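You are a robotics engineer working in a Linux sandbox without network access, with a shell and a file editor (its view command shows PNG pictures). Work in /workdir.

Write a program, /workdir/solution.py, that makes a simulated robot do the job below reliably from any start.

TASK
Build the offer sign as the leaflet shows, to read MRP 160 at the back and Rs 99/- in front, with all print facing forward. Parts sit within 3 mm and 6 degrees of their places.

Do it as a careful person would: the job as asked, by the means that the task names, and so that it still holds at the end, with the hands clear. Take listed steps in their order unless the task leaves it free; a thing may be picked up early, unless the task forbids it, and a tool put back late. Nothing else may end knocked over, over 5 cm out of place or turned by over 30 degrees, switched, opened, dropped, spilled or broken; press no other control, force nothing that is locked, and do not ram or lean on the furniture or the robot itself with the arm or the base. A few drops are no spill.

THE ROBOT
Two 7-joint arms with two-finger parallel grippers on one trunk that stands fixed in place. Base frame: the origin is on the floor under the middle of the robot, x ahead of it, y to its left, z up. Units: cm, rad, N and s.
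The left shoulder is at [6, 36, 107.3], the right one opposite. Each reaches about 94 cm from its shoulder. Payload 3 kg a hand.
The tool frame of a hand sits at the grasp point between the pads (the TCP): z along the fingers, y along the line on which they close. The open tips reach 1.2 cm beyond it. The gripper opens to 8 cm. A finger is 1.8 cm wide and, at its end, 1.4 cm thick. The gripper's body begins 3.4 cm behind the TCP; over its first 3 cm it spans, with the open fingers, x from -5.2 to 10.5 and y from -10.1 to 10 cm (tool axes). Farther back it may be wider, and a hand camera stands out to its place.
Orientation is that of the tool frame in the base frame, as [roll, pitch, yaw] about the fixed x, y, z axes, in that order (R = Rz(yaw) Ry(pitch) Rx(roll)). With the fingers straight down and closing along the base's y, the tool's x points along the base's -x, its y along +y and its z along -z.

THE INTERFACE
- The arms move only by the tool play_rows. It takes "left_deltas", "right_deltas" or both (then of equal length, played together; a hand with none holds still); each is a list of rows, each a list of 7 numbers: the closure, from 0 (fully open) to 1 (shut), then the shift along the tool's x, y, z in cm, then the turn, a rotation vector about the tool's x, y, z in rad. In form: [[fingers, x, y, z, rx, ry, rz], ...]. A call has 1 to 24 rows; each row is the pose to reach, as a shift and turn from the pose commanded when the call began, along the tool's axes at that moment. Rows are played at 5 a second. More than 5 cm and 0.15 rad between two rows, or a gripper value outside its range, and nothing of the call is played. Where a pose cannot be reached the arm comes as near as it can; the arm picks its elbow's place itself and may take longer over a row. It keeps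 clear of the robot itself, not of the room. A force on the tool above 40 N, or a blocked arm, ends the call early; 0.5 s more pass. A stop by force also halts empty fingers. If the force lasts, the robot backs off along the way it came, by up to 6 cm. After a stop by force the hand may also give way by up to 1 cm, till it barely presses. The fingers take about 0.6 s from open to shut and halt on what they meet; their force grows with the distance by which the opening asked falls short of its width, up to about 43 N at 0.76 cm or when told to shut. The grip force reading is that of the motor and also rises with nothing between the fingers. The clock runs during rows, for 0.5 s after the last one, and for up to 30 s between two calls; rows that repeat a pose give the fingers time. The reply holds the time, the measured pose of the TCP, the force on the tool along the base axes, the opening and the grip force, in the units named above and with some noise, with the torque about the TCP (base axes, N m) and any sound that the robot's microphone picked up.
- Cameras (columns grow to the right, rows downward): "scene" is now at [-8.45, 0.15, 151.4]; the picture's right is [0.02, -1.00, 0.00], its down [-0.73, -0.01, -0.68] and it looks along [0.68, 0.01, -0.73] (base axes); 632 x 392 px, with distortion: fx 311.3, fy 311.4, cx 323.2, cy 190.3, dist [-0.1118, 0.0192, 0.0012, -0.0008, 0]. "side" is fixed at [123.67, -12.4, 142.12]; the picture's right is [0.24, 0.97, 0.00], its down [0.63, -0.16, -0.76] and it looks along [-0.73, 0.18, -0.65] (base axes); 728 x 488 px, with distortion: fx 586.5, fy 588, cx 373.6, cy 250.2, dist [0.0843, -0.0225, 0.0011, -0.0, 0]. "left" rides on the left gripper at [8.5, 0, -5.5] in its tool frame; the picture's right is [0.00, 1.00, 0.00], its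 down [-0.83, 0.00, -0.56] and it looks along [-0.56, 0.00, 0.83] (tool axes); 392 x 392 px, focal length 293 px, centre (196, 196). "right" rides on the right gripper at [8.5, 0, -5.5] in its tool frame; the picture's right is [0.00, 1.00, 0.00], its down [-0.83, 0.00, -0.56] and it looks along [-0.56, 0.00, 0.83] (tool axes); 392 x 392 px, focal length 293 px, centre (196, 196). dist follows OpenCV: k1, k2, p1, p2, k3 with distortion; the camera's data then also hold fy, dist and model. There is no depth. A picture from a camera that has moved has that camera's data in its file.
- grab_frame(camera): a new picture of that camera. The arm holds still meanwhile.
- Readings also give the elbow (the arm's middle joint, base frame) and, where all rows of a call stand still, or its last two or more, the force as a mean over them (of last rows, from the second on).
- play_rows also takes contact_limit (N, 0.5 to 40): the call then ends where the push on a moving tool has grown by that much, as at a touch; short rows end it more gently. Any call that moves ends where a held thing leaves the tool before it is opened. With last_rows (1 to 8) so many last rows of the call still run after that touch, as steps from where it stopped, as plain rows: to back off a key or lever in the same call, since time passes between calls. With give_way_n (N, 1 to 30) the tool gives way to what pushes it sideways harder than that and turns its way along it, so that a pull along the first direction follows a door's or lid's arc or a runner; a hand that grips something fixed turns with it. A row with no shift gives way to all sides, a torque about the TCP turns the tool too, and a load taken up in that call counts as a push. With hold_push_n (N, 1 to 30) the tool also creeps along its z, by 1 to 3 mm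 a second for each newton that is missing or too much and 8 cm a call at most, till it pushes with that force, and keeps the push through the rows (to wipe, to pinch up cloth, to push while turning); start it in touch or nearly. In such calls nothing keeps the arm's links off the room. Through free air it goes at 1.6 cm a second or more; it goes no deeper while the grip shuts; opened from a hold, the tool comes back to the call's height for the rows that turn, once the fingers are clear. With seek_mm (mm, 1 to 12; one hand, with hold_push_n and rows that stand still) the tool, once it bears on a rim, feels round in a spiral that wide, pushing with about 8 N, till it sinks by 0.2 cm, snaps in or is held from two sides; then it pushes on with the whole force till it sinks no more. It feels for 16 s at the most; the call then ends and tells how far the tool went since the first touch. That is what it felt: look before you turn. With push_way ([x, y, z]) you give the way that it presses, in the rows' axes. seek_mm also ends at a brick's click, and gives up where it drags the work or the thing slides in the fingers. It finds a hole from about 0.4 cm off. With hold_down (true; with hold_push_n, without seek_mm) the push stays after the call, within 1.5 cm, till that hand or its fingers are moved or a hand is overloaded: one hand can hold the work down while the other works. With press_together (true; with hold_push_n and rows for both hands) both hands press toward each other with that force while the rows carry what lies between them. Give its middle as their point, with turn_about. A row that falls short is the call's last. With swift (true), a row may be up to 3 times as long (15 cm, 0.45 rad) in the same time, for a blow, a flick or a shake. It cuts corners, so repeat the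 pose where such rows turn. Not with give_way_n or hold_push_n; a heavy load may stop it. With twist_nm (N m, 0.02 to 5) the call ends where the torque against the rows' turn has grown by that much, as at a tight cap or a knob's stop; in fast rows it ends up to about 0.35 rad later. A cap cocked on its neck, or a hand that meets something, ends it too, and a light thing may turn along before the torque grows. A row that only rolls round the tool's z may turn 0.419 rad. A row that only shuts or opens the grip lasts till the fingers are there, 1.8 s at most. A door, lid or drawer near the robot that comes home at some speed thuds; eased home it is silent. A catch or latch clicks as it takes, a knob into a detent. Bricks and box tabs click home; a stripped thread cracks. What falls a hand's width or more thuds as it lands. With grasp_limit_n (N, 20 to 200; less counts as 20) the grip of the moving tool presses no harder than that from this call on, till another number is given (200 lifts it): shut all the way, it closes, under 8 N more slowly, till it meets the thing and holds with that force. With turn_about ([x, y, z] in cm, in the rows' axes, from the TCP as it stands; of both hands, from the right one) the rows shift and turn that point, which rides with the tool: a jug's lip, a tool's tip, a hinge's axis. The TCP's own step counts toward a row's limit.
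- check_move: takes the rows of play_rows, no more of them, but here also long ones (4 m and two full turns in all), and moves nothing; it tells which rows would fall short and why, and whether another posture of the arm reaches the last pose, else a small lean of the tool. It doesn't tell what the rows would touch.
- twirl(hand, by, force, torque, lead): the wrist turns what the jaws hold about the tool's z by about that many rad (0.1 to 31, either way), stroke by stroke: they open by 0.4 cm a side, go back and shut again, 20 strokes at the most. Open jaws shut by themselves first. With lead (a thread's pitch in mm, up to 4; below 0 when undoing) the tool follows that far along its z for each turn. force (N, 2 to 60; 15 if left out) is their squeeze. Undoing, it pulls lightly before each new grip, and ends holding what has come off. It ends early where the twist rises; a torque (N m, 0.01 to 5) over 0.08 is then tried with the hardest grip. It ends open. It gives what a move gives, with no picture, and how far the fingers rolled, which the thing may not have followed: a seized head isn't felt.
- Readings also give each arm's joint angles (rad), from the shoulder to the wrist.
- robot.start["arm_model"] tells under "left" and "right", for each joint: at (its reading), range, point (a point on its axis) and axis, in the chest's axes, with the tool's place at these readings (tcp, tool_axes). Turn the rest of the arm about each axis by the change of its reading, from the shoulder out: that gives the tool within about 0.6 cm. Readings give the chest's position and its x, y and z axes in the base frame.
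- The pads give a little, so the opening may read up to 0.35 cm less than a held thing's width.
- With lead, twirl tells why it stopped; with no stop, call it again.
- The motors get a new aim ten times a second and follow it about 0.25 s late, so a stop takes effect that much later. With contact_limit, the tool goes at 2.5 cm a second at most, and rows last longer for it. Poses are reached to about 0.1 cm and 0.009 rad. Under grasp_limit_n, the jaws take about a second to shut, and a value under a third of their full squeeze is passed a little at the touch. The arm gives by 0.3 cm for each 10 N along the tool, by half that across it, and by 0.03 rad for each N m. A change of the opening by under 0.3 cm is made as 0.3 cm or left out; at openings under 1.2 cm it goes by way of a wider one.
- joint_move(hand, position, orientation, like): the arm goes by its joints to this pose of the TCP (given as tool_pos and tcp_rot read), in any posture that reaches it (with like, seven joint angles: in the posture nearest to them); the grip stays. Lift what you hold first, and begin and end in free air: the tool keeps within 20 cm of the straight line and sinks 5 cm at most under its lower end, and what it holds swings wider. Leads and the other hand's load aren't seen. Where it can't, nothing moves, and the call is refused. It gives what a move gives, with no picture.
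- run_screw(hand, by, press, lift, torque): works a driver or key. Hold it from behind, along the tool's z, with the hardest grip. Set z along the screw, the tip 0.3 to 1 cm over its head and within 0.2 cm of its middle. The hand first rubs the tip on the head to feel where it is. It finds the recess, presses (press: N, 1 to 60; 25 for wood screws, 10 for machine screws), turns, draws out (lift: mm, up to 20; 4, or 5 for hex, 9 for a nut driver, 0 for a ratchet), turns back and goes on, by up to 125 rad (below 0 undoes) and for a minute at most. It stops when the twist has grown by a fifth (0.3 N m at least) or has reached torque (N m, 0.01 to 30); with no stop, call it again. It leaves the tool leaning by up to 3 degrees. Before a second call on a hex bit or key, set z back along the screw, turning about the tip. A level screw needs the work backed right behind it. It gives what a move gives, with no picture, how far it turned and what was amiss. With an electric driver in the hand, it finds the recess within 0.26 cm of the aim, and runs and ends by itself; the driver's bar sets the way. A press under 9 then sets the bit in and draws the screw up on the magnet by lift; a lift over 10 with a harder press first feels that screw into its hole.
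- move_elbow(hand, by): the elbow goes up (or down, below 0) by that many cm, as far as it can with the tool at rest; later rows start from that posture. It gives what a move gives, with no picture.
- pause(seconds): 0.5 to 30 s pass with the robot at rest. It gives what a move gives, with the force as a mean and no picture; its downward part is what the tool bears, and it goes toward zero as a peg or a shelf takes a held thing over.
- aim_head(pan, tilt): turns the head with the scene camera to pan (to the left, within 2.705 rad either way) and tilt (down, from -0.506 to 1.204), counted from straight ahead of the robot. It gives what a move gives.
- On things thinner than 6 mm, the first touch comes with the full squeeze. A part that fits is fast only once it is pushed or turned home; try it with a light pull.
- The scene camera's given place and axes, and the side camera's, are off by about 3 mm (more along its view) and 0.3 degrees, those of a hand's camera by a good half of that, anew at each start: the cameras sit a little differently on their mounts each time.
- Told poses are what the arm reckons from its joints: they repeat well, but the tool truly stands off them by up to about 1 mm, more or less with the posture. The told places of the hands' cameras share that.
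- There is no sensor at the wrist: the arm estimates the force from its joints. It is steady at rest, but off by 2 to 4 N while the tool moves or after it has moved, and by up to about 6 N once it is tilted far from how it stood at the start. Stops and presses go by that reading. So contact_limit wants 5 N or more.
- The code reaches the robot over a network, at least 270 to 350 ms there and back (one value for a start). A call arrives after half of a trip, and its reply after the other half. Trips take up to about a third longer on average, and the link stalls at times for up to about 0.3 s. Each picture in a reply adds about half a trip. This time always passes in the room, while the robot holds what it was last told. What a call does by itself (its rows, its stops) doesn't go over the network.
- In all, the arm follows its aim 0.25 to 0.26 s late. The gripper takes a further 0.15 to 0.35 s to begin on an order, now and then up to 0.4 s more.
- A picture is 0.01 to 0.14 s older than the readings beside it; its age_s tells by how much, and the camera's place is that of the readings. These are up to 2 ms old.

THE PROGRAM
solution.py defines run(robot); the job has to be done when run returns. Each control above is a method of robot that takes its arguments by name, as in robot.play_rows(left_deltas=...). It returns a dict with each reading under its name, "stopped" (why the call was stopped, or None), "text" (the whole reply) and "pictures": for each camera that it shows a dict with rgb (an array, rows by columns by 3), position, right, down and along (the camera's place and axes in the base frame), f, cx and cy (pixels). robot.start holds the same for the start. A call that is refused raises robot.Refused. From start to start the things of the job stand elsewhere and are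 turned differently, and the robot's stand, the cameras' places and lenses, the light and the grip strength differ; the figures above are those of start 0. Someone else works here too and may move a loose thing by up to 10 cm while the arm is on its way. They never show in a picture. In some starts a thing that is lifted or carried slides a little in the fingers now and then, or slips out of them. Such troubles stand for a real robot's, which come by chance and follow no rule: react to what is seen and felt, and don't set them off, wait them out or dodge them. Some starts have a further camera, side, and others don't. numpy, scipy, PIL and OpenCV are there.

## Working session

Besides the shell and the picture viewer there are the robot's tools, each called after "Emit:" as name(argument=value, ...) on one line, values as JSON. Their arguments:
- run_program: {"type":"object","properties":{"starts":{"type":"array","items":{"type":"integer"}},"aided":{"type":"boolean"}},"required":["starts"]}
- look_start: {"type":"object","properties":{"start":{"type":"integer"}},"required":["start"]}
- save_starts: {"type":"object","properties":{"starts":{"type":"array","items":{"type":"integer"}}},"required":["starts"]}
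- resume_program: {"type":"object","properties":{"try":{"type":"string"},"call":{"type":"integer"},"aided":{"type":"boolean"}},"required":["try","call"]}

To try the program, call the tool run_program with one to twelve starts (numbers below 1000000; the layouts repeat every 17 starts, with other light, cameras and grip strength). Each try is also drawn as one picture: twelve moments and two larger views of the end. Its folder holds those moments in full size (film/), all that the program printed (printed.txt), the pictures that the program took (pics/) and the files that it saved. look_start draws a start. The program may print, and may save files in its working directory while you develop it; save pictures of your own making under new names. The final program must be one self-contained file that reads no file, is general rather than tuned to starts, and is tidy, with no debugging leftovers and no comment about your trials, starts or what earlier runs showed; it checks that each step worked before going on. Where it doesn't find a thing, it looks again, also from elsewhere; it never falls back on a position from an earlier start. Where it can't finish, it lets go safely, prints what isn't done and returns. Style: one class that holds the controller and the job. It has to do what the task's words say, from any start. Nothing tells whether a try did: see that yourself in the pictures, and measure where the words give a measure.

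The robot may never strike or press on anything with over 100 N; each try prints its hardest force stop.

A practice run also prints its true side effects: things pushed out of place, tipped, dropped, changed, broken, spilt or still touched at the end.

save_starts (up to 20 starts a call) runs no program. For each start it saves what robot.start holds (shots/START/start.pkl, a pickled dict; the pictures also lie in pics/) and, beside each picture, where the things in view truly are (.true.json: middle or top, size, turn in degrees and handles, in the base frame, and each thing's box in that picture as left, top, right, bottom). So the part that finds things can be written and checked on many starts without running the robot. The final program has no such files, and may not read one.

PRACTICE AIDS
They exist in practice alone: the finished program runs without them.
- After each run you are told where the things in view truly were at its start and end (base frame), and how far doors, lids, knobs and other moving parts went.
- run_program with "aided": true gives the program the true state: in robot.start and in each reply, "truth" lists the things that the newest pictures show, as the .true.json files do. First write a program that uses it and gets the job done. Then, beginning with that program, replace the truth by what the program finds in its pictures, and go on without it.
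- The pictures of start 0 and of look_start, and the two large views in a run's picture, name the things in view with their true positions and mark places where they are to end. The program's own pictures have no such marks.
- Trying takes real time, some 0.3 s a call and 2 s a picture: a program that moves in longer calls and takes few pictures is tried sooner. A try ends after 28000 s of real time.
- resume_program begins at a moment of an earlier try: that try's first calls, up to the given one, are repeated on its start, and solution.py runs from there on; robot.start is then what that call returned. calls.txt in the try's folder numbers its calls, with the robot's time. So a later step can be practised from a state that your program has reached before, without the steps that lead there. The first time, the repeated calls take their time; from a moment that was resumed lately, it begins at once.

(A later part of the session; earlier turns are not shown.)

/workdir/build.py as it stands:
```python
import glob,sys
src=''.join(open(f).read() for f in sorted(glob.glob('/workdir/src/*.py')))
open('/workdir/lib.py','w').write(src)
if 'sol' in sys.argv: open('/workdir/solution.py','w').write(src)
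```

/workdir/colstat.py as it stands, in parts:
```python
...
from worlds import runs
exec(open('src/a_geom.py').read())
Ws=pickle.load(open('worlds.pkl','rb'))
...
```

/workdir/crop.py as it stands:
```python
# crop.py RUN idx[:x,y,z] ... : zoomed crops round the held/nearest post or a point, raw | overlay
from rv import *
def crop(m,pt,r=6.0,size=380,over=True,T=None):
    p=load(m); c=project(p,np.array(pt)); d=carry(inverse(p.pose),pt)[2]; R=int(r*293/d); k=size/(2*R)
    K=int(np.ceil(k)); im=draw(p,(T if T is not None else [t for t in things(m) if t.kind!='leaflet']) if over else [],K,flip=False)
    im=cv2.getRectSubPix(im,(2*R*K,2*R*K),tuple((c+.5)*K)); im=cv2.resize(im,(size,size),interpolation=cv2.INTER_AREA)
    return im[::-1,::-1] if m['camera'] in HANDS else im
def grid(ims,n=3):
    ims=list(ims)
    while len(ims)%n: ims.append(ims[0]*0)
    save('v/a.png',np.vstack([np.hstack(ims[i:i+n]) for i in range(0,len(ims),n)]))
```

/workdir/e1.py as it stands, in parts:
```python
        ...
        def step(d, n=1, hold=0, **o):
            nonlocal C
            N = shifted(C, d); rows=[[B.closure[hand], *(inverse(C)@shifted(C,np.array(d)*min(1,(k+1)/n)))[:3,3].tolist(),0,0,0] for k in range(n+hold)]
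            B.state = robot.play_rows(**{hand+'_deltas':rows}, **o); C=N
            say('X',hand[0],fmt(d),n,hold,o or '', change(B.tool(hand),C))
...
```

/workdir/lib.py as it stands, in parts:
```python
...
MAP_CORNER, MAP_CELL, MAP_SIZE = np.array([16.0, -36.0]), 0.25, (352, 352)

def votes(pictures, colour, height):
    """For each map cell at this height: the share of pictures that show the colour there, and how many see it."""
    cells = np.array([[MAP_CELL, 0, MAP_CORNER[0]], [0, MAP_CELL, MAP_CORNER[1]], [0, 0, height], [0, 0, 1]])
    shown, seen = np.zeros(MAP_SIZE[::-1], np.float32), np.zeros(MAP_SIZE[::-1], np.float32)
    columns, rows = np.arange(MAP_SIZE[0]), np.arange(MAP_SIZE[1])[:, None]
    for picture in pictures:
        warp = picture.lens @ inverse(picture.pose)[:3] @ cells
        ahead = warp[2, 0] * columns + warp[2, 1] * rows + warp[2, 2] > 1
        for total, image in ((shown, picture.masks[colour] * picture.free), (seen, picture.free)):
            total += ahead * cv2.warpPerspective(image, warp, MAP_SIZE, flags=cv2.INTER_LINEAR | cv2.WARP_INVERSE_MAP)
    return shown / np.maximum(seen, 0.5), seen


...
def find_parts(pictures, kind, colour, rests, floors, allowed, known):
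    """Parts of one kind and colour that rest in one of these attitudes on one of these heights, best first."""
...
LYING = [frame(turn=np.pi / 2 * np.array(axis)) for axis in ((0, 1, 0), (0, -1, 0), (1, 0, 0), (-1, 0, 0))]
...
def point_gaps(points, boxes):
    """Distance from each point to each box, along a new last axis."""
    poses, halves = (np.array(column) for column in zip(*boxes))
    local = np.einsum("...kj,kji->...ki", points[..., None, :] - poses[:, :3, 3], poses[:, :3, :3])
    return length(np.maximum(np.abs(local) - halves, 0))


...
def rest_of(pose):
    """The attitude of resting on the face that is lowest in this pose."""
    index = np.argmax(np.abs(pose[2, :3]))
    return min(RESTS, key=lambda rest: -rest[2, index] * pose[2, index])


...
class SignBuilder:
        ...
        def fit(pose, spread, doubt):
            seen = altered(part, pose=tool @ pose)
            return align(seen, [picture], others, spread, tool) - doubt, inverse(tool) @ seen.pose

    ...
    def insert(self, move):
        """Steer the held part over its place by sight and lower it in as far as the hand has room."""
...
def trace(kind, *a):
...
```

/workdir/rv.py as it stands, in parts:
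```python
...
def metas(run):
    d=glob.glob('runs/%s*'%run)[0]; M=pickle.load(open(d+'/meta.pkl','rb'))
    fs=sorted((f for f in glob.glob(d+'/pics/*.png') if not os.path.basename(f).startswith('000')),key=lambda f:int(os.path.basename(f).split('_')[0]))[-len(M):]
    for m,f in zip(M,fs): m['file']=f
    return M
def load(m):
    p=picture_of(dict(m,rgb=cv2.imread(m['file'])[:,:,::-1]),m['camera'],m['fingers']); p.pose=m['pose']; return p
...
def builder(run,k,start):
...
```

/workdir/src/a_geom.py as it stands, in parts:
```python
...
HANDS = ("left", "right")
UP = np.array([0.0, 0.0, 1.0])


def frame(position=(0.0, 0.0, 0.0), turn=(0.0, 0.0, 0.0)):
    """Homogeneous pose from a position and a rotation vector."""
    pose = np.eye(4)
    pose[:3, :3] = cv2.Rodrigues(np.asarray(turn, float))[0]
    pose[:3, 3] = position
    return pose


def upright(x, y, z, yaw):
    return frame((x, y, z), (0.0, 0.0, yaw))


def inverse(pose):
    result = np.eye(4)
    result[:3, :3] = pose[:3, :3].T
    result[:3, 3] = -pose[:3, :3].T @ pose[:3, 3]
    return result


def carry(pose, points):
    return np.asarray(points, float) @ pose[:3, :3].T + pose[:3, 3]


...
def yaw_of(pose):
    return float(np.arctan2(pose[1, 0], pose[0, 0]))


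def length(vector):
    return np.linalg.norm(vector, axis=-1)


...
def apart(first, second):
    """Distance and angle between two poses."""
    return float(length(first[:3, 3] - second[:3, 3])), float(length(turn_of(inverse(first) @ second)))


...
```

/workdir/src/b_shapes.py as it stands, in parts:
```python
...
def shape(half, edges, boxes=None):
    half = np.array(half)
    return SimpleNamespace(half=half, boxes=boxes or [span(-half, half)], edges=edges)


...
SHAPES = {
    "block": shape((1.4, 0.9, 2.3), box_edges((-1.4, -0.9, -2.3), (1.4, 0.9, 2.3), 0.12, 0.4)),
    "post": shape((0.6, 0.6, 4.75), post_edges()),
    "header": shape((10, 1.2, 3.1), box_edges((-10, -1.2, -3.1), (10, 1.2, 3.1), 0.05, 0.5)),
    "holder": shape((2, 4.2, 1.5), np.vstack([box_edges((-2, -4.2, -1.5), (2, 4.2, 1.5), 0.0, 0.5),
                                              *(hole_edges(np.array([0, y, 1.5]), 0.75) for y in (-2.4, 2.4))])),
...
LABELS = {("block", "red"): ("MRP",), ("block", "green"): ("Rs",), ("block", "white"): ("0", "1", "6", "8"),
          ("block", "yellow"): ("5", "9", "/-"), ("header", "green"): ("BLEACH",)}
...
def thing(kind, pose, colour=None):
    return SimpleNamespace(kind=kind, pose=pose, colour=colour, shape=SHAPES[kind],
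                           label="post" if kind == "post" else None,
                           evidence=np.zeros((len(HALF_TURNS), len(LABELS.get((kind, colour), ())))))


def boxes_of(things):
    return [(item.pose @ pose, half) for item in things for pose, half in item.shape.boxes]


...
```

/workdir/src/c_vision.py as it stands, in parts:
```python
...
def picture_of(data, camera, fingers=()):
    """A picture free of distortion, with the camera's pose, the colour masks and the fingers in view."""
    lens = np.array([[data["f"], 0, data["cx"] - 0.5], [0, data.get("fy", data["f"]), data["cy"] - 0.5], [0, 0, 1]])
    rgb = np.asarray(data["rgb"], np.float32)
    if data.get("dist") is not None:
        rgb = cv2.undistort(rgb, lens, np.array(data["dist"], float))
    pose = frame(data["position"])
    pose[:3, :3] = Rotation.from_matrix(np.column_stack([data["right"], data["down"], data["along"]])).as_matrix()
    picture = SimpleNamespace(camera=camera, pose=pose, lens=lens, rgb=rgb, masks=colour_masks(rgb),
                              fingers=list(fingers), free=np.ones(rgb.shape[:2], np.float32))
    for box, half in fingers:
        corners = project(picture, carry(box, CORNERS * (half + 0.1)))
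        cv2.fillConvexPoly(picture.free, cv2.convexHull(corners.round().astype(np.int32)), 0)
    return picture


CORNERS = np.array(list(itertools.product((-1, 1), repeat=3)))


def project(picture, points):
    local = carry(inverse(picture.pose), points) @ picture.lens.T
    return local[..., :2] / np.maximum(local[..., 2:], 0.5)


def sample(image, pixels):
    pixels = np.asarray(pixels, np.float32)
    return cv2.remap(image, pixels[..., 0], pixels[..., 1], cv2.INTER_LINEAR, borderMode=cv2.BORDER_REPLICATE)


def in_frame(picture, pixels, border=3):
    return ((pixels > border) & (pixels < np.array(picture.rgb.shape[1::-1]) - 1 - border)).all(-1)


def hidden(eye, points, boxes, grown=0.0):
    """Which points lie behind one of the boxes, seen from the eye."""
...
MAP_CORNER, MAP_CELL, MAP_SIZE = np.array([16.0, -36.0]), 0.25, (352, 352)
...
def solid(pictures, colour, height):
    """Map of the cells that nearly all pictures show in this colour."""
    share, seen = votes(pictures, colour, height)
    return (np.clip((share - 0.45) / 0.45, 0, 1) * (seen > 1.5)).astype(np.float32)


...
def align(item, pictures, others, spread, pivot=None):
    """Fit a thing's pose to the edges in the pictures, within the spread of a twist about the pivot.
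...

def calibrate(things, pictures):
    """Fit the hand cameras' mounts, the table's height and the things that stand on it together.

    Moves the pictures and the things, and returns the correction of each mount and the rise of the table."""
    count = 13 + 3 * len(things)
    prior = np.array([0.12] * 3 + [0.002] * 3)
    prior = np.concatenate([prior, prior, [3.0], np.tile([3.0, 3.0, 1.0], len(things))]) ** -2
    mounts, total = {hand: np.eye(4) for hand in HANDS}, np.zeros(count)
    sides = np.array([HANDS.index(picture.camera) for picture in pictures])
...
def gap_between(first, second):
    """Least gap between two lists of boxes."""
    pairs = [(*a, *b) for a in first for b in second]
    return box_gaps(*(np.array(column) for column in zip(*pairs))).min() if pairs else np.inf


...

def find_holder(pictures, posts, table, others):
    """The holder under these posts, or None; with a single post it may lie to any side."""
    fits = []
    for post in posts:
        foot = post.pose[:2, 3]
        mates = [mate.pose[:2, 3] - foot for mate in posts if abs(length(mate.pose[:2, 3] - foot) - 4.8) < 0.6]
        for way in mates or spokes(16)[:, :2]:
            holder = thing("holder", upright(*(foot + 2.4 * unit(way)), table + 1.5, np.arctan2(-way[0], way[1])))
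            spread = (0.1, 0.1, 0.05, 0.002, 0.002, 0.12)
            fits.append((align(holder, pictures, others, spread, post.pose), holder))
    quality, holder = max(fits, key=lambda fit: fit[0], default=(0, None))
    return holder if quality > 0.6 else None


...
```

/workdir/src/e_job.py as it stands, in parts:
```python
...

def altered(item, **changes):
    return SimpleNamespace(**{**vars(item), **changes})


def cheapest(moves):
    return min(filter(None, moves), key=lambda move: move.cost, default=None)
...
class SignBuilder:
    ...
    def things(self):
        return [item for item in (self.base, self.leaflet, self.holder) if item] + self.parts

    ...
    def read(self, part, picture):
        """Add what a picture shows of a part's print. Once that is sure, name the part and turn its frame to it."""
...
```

View /workdir/v/a.png

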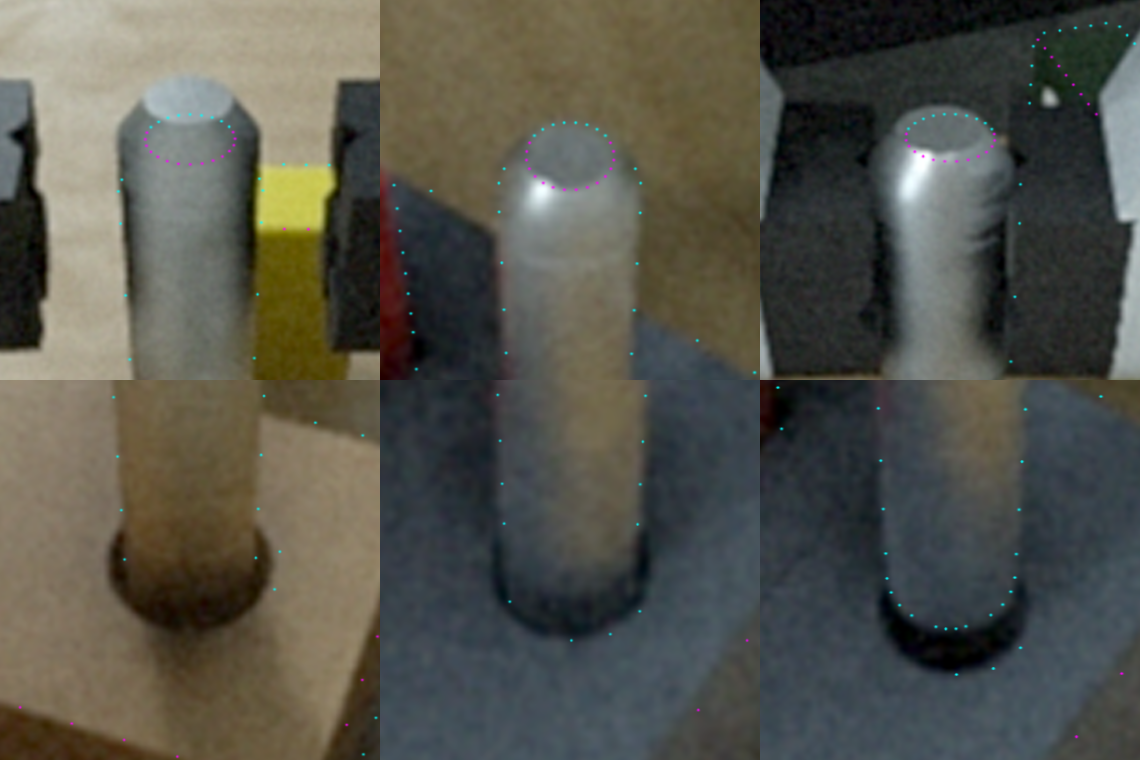

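```bash
cd /workdir && cp -r src src_ctx3 && python - <<'E'
def sub(path, old, new, count=1):
    s=open(path).read(); assert s.count(old)>=1, (path, old); open(path,'w').write(s.replace(old,new) if count==0 else s.replace(old,new,count))
def between(path, a, b, new):
    s=open(path).read(); i=s.index(a); j=s.index(b,i) if b else len(s); open(path,'w').write(s[:i]+new+s[j:])
V='src/c_vision.py'
sub(V,'''    for box, half in fingers:
        corners = project(picture, carry(box, CORNERS * (half + 0.1)))
        cv2.fillConvexPoly(picture.free, cv2.convexHull(corners.round().astype(np.int32)), 0)
    return picture


CORNERS = np.array(list(itertools.product((-1, 1), repeat=3)))
''','''    return without(picture, fingers, 0.1)


def without(picture, boxes, grown):
    """The picture with the pixels that show these boxes left out of account."""
    free = picture.free.copy()
    for box, half in boxes:
        corners = project(picture, carry(box, CORNERS * (half + grown)))
        cv2.fillConvexPoly(free, cv2.convexHull(corners.round().astype(np.int32)), 0)
    return altered(picture, free=free)
''')
sub('src/a_geom.py','UP = np.array([0.0, 0.0, 1.0])\n','''UP = np.array([0.0, 0.0, 1.0])
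CORNERS = np.array(list(itertools.product((-1, 1), repeat=3)))


def altered(item, **changes):
    return SimpleNamespace(**{**vars(item), **changes})
''')
sub('src/e_job.py','''def altered(item, **changes):
    return SimpleNamespace(**{**vars(item), **changes})


''','')
sub(V,'def find_holder(','''def colour_lumps(pictures, colour, table, allowed, known):
    """Middles of the places that show this colour from all sides and lie in no known box, fullest first."""
    heights = table + np.arange(0.6, 12, 0.6)
    volume = np.array([solid(pictures, colour, height) * allowed for height in heights])
    cells = np.argwhere(volume > 0)
    points = np.column_stack([MAP_CORNER + MAP_CELL * cells[:, :0:-1], heights[cells[:, 0]]])
    volume[tuple(cells[point_gaps(points, known).min(1) < 0.4].T)] = 0
    smooth, lumps = ndimage.uniform_filter(volume, (3, 7, 7), mode="constant")[tuple(cells.T)], []
    while len(lumps) < 4 and smooth.max(initial=0) > 0.2:
        distances = length(points - points[smooth.argmax()])
        lumps.append(points[smooth.argmax()])
        smooth[distances < 4] = 0
    return lumps


def fit_silhouette(pictures, kind, colour, lump, table, solids):
    """Poses of any attitude near a lump that cover the colour in all pictures, with their scores, best first."""
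    half, random = SHAPES[kind].half, np.random.default_rng(0)
    eyes, rays, shown = [], [], []
    for picture in pictures:
        points = lump + random.uniform(-1, 1, (600, 2)) @ picture.pose[:3, :2].T * (1.5 * half.max() + 1)
        pixels, eye = project(picture, points), picture.pose[:3, 3]
        keep = in_frame(picture, pixels) & (sample(picture.free, pixels[None])[0] > 0.5) & ~hidden(eye, points, solids)
        eyes += [eye] * keep.sum()
        rays += list(points[keep] - eye)
        shown += list(sample(picture.masks[colour], pixels[None])[0][keep] > 0.5)
    eyes, rays, shown = np.array(eyes, np.float32), np.array(rays, np.float32), np.array(shown)
    turns, places = Rotation.random(40, random), np.tile(lump, (40, 1))
    for scatter in (1.0, 1.0, 0.6, 0.6, 0.4, 0.3, 0.2, 0.2, 0.1, 0.1, 0.05):
        noise = scatter * random.normal(size=(6, len(places), 6)) * (np.arange(6) > 0)[:, None, None]
        turns = Rotation.concatenate([Rotation.from_rotvec(0.7 * step[:, 3:]) * turns for step in noise])
        places, axes = (places + 0.35 * half.max() * noise[..., :3]).reshape(-1, 3), turns.as_matrix().astype(np.float32)
        places[:, 2] = np.maximum(places[:, 2], table + np.abs(axes[:, 2]) @ half - 0.2)
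        slopes = 1 / (rays @ axes + 1e-9)
        middle, spread = (places[:, None].astype(np.float32) - eyes) @ axes * slopes, np.abs(slopes) * half
        hits = (middle - spread).max(2) < (middle + spread).min(2)
        gains = hits @ np.where(shown, 1.0, -1.0)
        best = np.argsort(-gains)[:40]
        turns, places, scores = turns[best], places[best], gains[best] / np.maximum(hits[best].sum(1), 20)
    return [(score, frame(place, turn)) for score, place, turn in zip(scores, places, turns.as_rotvec())]


def settled(part, floors):
    """A part's pose laid flat on the floor on which it all but lies, else as it is."""
    pose = part.pose
    if part.kind == "post":
        pose = frame(pose[:3, 3], np.arctan2(pose[1, 2], pose[0, 2]) * UP) @ frame(turn=(0, np.arccos(pose[2, 2]), 0))
    rest = rest_of(pose)
    height = np.abs(rest[2, :3]) @ part.shape.half
    for floor in floors:
        flat = upright(*pose[:2, 3], floor + height, yaw_of(pose @ inverse(rest))) @ rest
        distance, angle = apart(flat, pose)
        if distance < 0.4 and angle < 0.25 / part.shape.half.max() + 0.04:
            return flat
    return pose


def find_fallen(pictures, kind, colour, floors, allowed, known):
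    """Parts of one kind and colour in any attitude, besides the known things."""
    found = []
    alike = boxes_of(item for item in known if item.colour == colour or item.kind == "leaflet"
                     or colour == "grey" and item.kind != "holder")
    pictures = [without(picture, alike, 0.3) for picture in pictures]
    for lump in colour_lumps(pictures, colour, floors[0], allowed, boxes_of(known)):
        others, fits = boxes_of(known + found), []
        if point_gaps(lump, others).min() < 0.3:
            continue
        for score, pose in fit_silhouette(pictures, kind, colour, lump, floors[0], others)[::8]:
            part = thing(kind, pose, colour)
            align(part, pictures, others, (0.2, 0.2, 0.2, *[0.25 / part.shape.half.max()] * 3))
            part.pose = settled(part, floors)
            fits.append((align(part, pictures, others, leeway(part)), score, part))
        quality, score, part = max(fits, key=lambda fit: fit[0])
        trace("candidate", part, score, quality)
        if quality > 0.6 and score > 0.4 and gap_between(boxes_of([part]), others) > -0.4:
            found.append(part)
    return found


def find_holder(''')
sub(V,'def calibrate(','''def leeway(part):
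    """How far a fit may shift and turn a part: one that rests flat can only slide."""
    reach = (np.abs(part.pose[:2, :3]) * part.shape.half).max()
    if np.abs(part.pose[2, :3]).max() < 0.9995:
        return 0.15, 0.15, 0.15, *[0.1 / part.shape.half.max()] * 3
    return 0.15, 0.15, 0.02, 0.002, 0.002, 0.1 / reach if reach > 1 else 0.001


def calibrate(''')
E
python build.py; cat > t12.py <<'E'
from rv import *
import time,lib
M=metas('015_start17'); B,m=builder('015_start17',205,17)
idx=list(range(195,206)); P=[load(M[i]) for i in idx]
lib.trace=lambda k,p,s,q: print('  cand',p.kind,p.colour,p.pose[:3,3],p.pose[:3,2],'s%.2f q%.2f'%(s,q))
for kind,colour in (('post','grey'),*LABELS):
    t=time.time(); f=find_fallen(P,kind,colour,[74.13,76.13,79.93],B.inside>0,B.things()); print(kind,colour,len(f),'t%.1f'%(time.time()-t))
E
python t12.py
```

```text
  cand post grey [91.57  7.52 76.55] [ 0.06 -0.95  0.29] s0.97 q0.47
  cand post grey [91.57  7.73 77.26] [-0.08 -0.98  0.16] s0.93 q0.40
  cand post grey [97.03  8.72 84.8 ] [-0.02  1.    0.02] s0.99 q0.32
  cand post grey [91.67 19.22 75.24] [-0.    1.    0.03] s0.96 q0.52
post grey 0 t8.0
  cand block red [97.22  1.6  77.47] [ 0.53 -0.32 -0.78] s0.00 q0.55
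block red 0 t2.1
  cand block green [96.82  0.69 76.44] [ 0.95 -0.1  -0.28] s0.58 q0.72
  cand block green [97.86 -0.24 75.24] [-0.96  0.13  0.27] s0.79 q0.82
  cand block green [96.73  0.81 76.53] [-0.95  0.12  0.3 ] s0.53 q0.73
  cand block green [94.34  1.29 79.18] [ 0.2  -0.12 -0.97] s0.32 q0.60
block green 1 t6.6
  cand block white [ 37.1  -11.92  79.8 ] [-0.76  0.58 -0.31] s0.95 q0.20
  cand block white [ 45.19 -11.86  80.84] [0.95 0.2  0.24] s0.92 q0.39
  cand block white [ 46.21 -12.77  79.74] [ 0.99 -0.08 -0.07] s0.99 q0.19
  cand block white [ 50.11 -13.03  80.21] [-0.7  -0.71 -0.06] s1.00 q0.25
block white 0 t5.3
  cand block yellow [97.01 13.56 76.25] [-1.   -0.04 -0.08] s0.90 q0.73
  cand block yellow [96.63 13.73 76.62] [-0.98 -0.04  0.17] s0.93 q0.71
  cand block yellow [96.85 14.17 76.55] [-0.93  0.01  0.38] s0.75 q0.71
  cand block yellow [95.11 13.37 78.43] [ 0. -0. -1.] s0.62 q0.58
block yellow 1 t6.4
  cand header green [105.47 -16.13  89.72] [ 0.72  0.38 -0.58] s0.00 q0.44
  cand header green [113.4    6.26  91.95] [0.76 0.22 0.61] s0.00 q0.00
  cand header green [105.77   4.72  94.39] [-0.35 -0.51 -0.79] s0.00 q0.00
  cand header green [101.38  11.16  96.33] [ 0.32 -0.14 -0.94] s0.00 q0.00
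header green 0 t3.6
```

```bash
cd /workdir && cat > ed.py <<'E'
def sub(path, old, new, count=1):
    s=open(path).read(); assert s.count(old)>=1, (path, old); open(path,'w').write(s.replace(old,new) if count==0 else s.replace(old,new,count))
def between(path, a, b, new):
    s=open(path).read(); i=s.index(a); j=s.index(b,i) if b else len(s); open(path,'w').write(s[:i]+new+s[j:])
A,S,V,D,J,P,H=['src/'+n+'.py' for n in 'a_geom b_shapes c_vision d_arm e_job f_plan g_hand'.split()]
E
python - <<'E'
from ed import *
sub(V,'def colour_lumps(pictures, colour, table, allowed, known):','''def fall_map(bare, things):
    """How high above each cell a fallen part may lie: on what was bare wood, or on and among the things."""
    cells = np.stack(np.meshgrid(*(np.arange(size) for size in MAP_SIZE)), -1) * MAP_CELL + MAP_CORNER
    ceiling = 3.5 * (bare > 1.0)
    for item in things:
        near = point_gaps(np.insert(cells, 2, item.pose[2, 3], -1), boxes_of([item])).min(-1) < 2.5
        ceiling = np.maximum(ceiling, near * (12.0 if item.kind == "base" else 5.0))
    return ceiling


def colour_lumps(pictures, colour, table, ceiling, known):''')
sub(V,'solid(pictures, colour, height) * allowed for','solid(pictures, colour, height) * (height < table + ceiling) for')
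sub(V,'def find_fallen(pictures, kind, colour, floors, allowed, known):','def find_fallen(pictures, kind, colour, floors, ceiling, known):')
sub(V,'colour_lumps(pictures, colour, floors[0], allowed, boxes_of(known))','colour_lumps(pictures, colour, floors[0], ceiling, boxes_of(known))')
E
python build.py; sed -i 's/B.inside>0,B.things/fall_map(B.bare,[t for t in B.things() if t.kind!="leaflet"]),B.things/' t12.py; python t12.py
```

```text
  cand post grey [ 63.58 -10.52  84.96] [-0.93 -0.05  0.37] s0.97 q0.36
  cand post grey [68.52 -6.14 90.  ] [-0.96  0.14  0.22] s0.95 q0.31
  cand post grey [ 55.27 -17.51  77.06] [-0.94 -0.03  0.35] s1.00 q0.23
  cand post grey [ 52.37 -17.92  76.73] [ 0.98  0.2  -0.  ] s1.00 q0.19
post grey 0 t4.8
block red 0 t0.4
block green 0 t0.4
  cand block white [ 64.72 -12.65  80.79] [1.   0.05 0.03] s0.88 q0.30
  cand block white [ 53.23 -16.27  75.53] [1.   0.01 0.  ] s0.90 q0.31
  cand block white [ 47.   -13.47  79.1 ] [-0.87 -0.36 -0.35] s1.00 q0.26
  cand block white [69.4  -8.29 87.32] [ 0.99 -0.1  -0.09] s0.90 q0.22
block white 0 t4.8
block yellow 0 t0.4
header green 0 t0.4
```

```bash
cd /workdir && python - <<'E'
from ed import *
sub(V,'''def votes(pictures, colour, height):
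    """For each map cell at this height: the share of pictures that show the colour there, and how many see it."""
    cells = np.array([[MAP_CELL, 0, MAP_CORNER[0]], [0, MAP_CELL, MAP_CORNER[1]], [0, 0, height], [0, 0, 1]])
''','''def map_warp(picture, height):
    """Homography from the map's cells at this height to the pixels of a picture."""
    cells = np.array([[MAP_CELL, 0, MAP_CORNER[0]], [0, MAP_CELL, MAP_CORNER[1]], [0, 0, height], [0, 0, 1]])
    return picture.lens @ inverse(picture.pose)[:3] @ cells


def votes(pictures, colour, height):
    """For each map cell at this height: the share of pictures that show the colour there, and how many see it."""
''')
sub(V,'warp = picture.lens @ inverse(picture.pose)[:3] @ cells\n        ahead','warp = map_warp(picture, height)\n        ahead')
sub(V,'''    pictures = [without(picture, alike, 0.3) for picture in pictures]
''','''    pictures = [without(picture, alike, 0.3) for picture in pictures]
    for picture in pictures if colour in ("white", "grey") else ():
        picture.free *= cv2.warpPerspective((ceiling > 0).astype(np.float32), map_warp(picture, floors[0]),
                                            picture.free.shape[::-1])
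''')
sub(V,'''        ceiling = np.maximum(ceiling, near * (12.0 if item.kind == "base" else 5.0))
    return ceiling''','''        ceiling = np.maximum(ceiling, near * (12.0 if item.kind == "base" else 5.0))
    return ceiling * (inside > 0.5)''')
sub(V,'def fall_map(bare, things):','def fall_map(inside, bare, things):')
E
python build.py; sed -i 's/fall_map(B.bare/fall_map(B.inside,B.bare/' t12.py; python t12.py
```

```text
  cand post grey [66.34 16.74 74.73] [ 0.67 -0.75  0.  ] s0.22 q0.72
  cand post grey [69.23 21.53 78.07] [-0.05  0.63  0.77] s0.63 q0.42
  cand post grey [56.85 22.06 79.14] [-0.01 -0.16 -0.99] s0.15 q0.58
  cand post grey [65.87 22.59 74.77] [ 0.63 -0.77 -0.11] s0.24 q0.52
post grey 0 t7.3
block red 0 t0.4
block green 0 t0.4
  cand block white [68.48 21.57 75.96] [-0.67  0.75  0.01] s0.58 q0.43
  cand block white [70.46 20.83 75.68] [ 0.59  0.74 -0.31] s0.40 q0.25
  cand block white [69.65 20.96 76.81] [-0.5  -0.3  -0.81] s0.28 q0.30
  cand block white [69.58 20.   75.92] [-0.6   0.8   0.01] s0.72 q0.42
block white 0 t7.7
block yellow 0 t0.4
header green 0 t0.4
```

```bash
cd /workdir && cat > t13.py <<'E'
from crop import *
import time,lib
M=metas('015_start17'); B,m=builder('015_start17',205,17)
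lib.trace=lambda k,p,s,q: print('  cand',p.kind,p.colour,p.pose[:3,3],p.pose[:3,2],'s%.2f q%.2f'%(s,q))
C=fall_map(B.inside,B.bare,[t for t in B.things() if t.kind!="leaflet"])
for a in (195,184,173):
    P=[load(M[i]) for i in range(a,a+11)]
    f=find_parts(P,'post','grey',LYING[:1],[74.13],C>0,B.things()); print(len(f))
ims=[]
for p in P:
    c=project(p,np.array([67,19,74.6]))
    if in_frame(p,c,10):
        g=lambda im:cv2.resize(cv2.getRectSubPix(im.astype(np.float32),(120,120),tuple(c)),(190,190))
        ims.append(np.vstack([g(p.rgb*1.3),g(255*np.dstack([p.masks['white'],p.masks['grey'],p.masks['wood']*.4]))]).clip(0,255).astype(np.uint8))
grid(ims,6)
E
python t13.py
```

```text
  cand post grey [66.57 16.95 74.7 ] [-0.73  0.68 -0.  ] s0.80 q0.66
  cand post grey [66.55 21.85 74.74] [-0.65  0.76  0.  ] s0.59 q0.42
  cand post grey [101.47  20.02  74.75] [0.25 0.97 0.  ] s0.54 q0.45
3
  cand post grey [67.13 16.29 74.72] [-0.73  0.69 -0.  ] s0.76 q0.55
  cand post grey [66.34 22.13 74.8 ] [-0.65  0.76  0.  ] s0.64 q0.50
2
  cand post grey [66.53 16.95 74.76] [-0.72  0.69 -0.  ] s0.81 q0.62
  cand post grey [67.1  21.2  74.73] [-0.65  0.76 -0.  ] s0.64 q0.64
2
```

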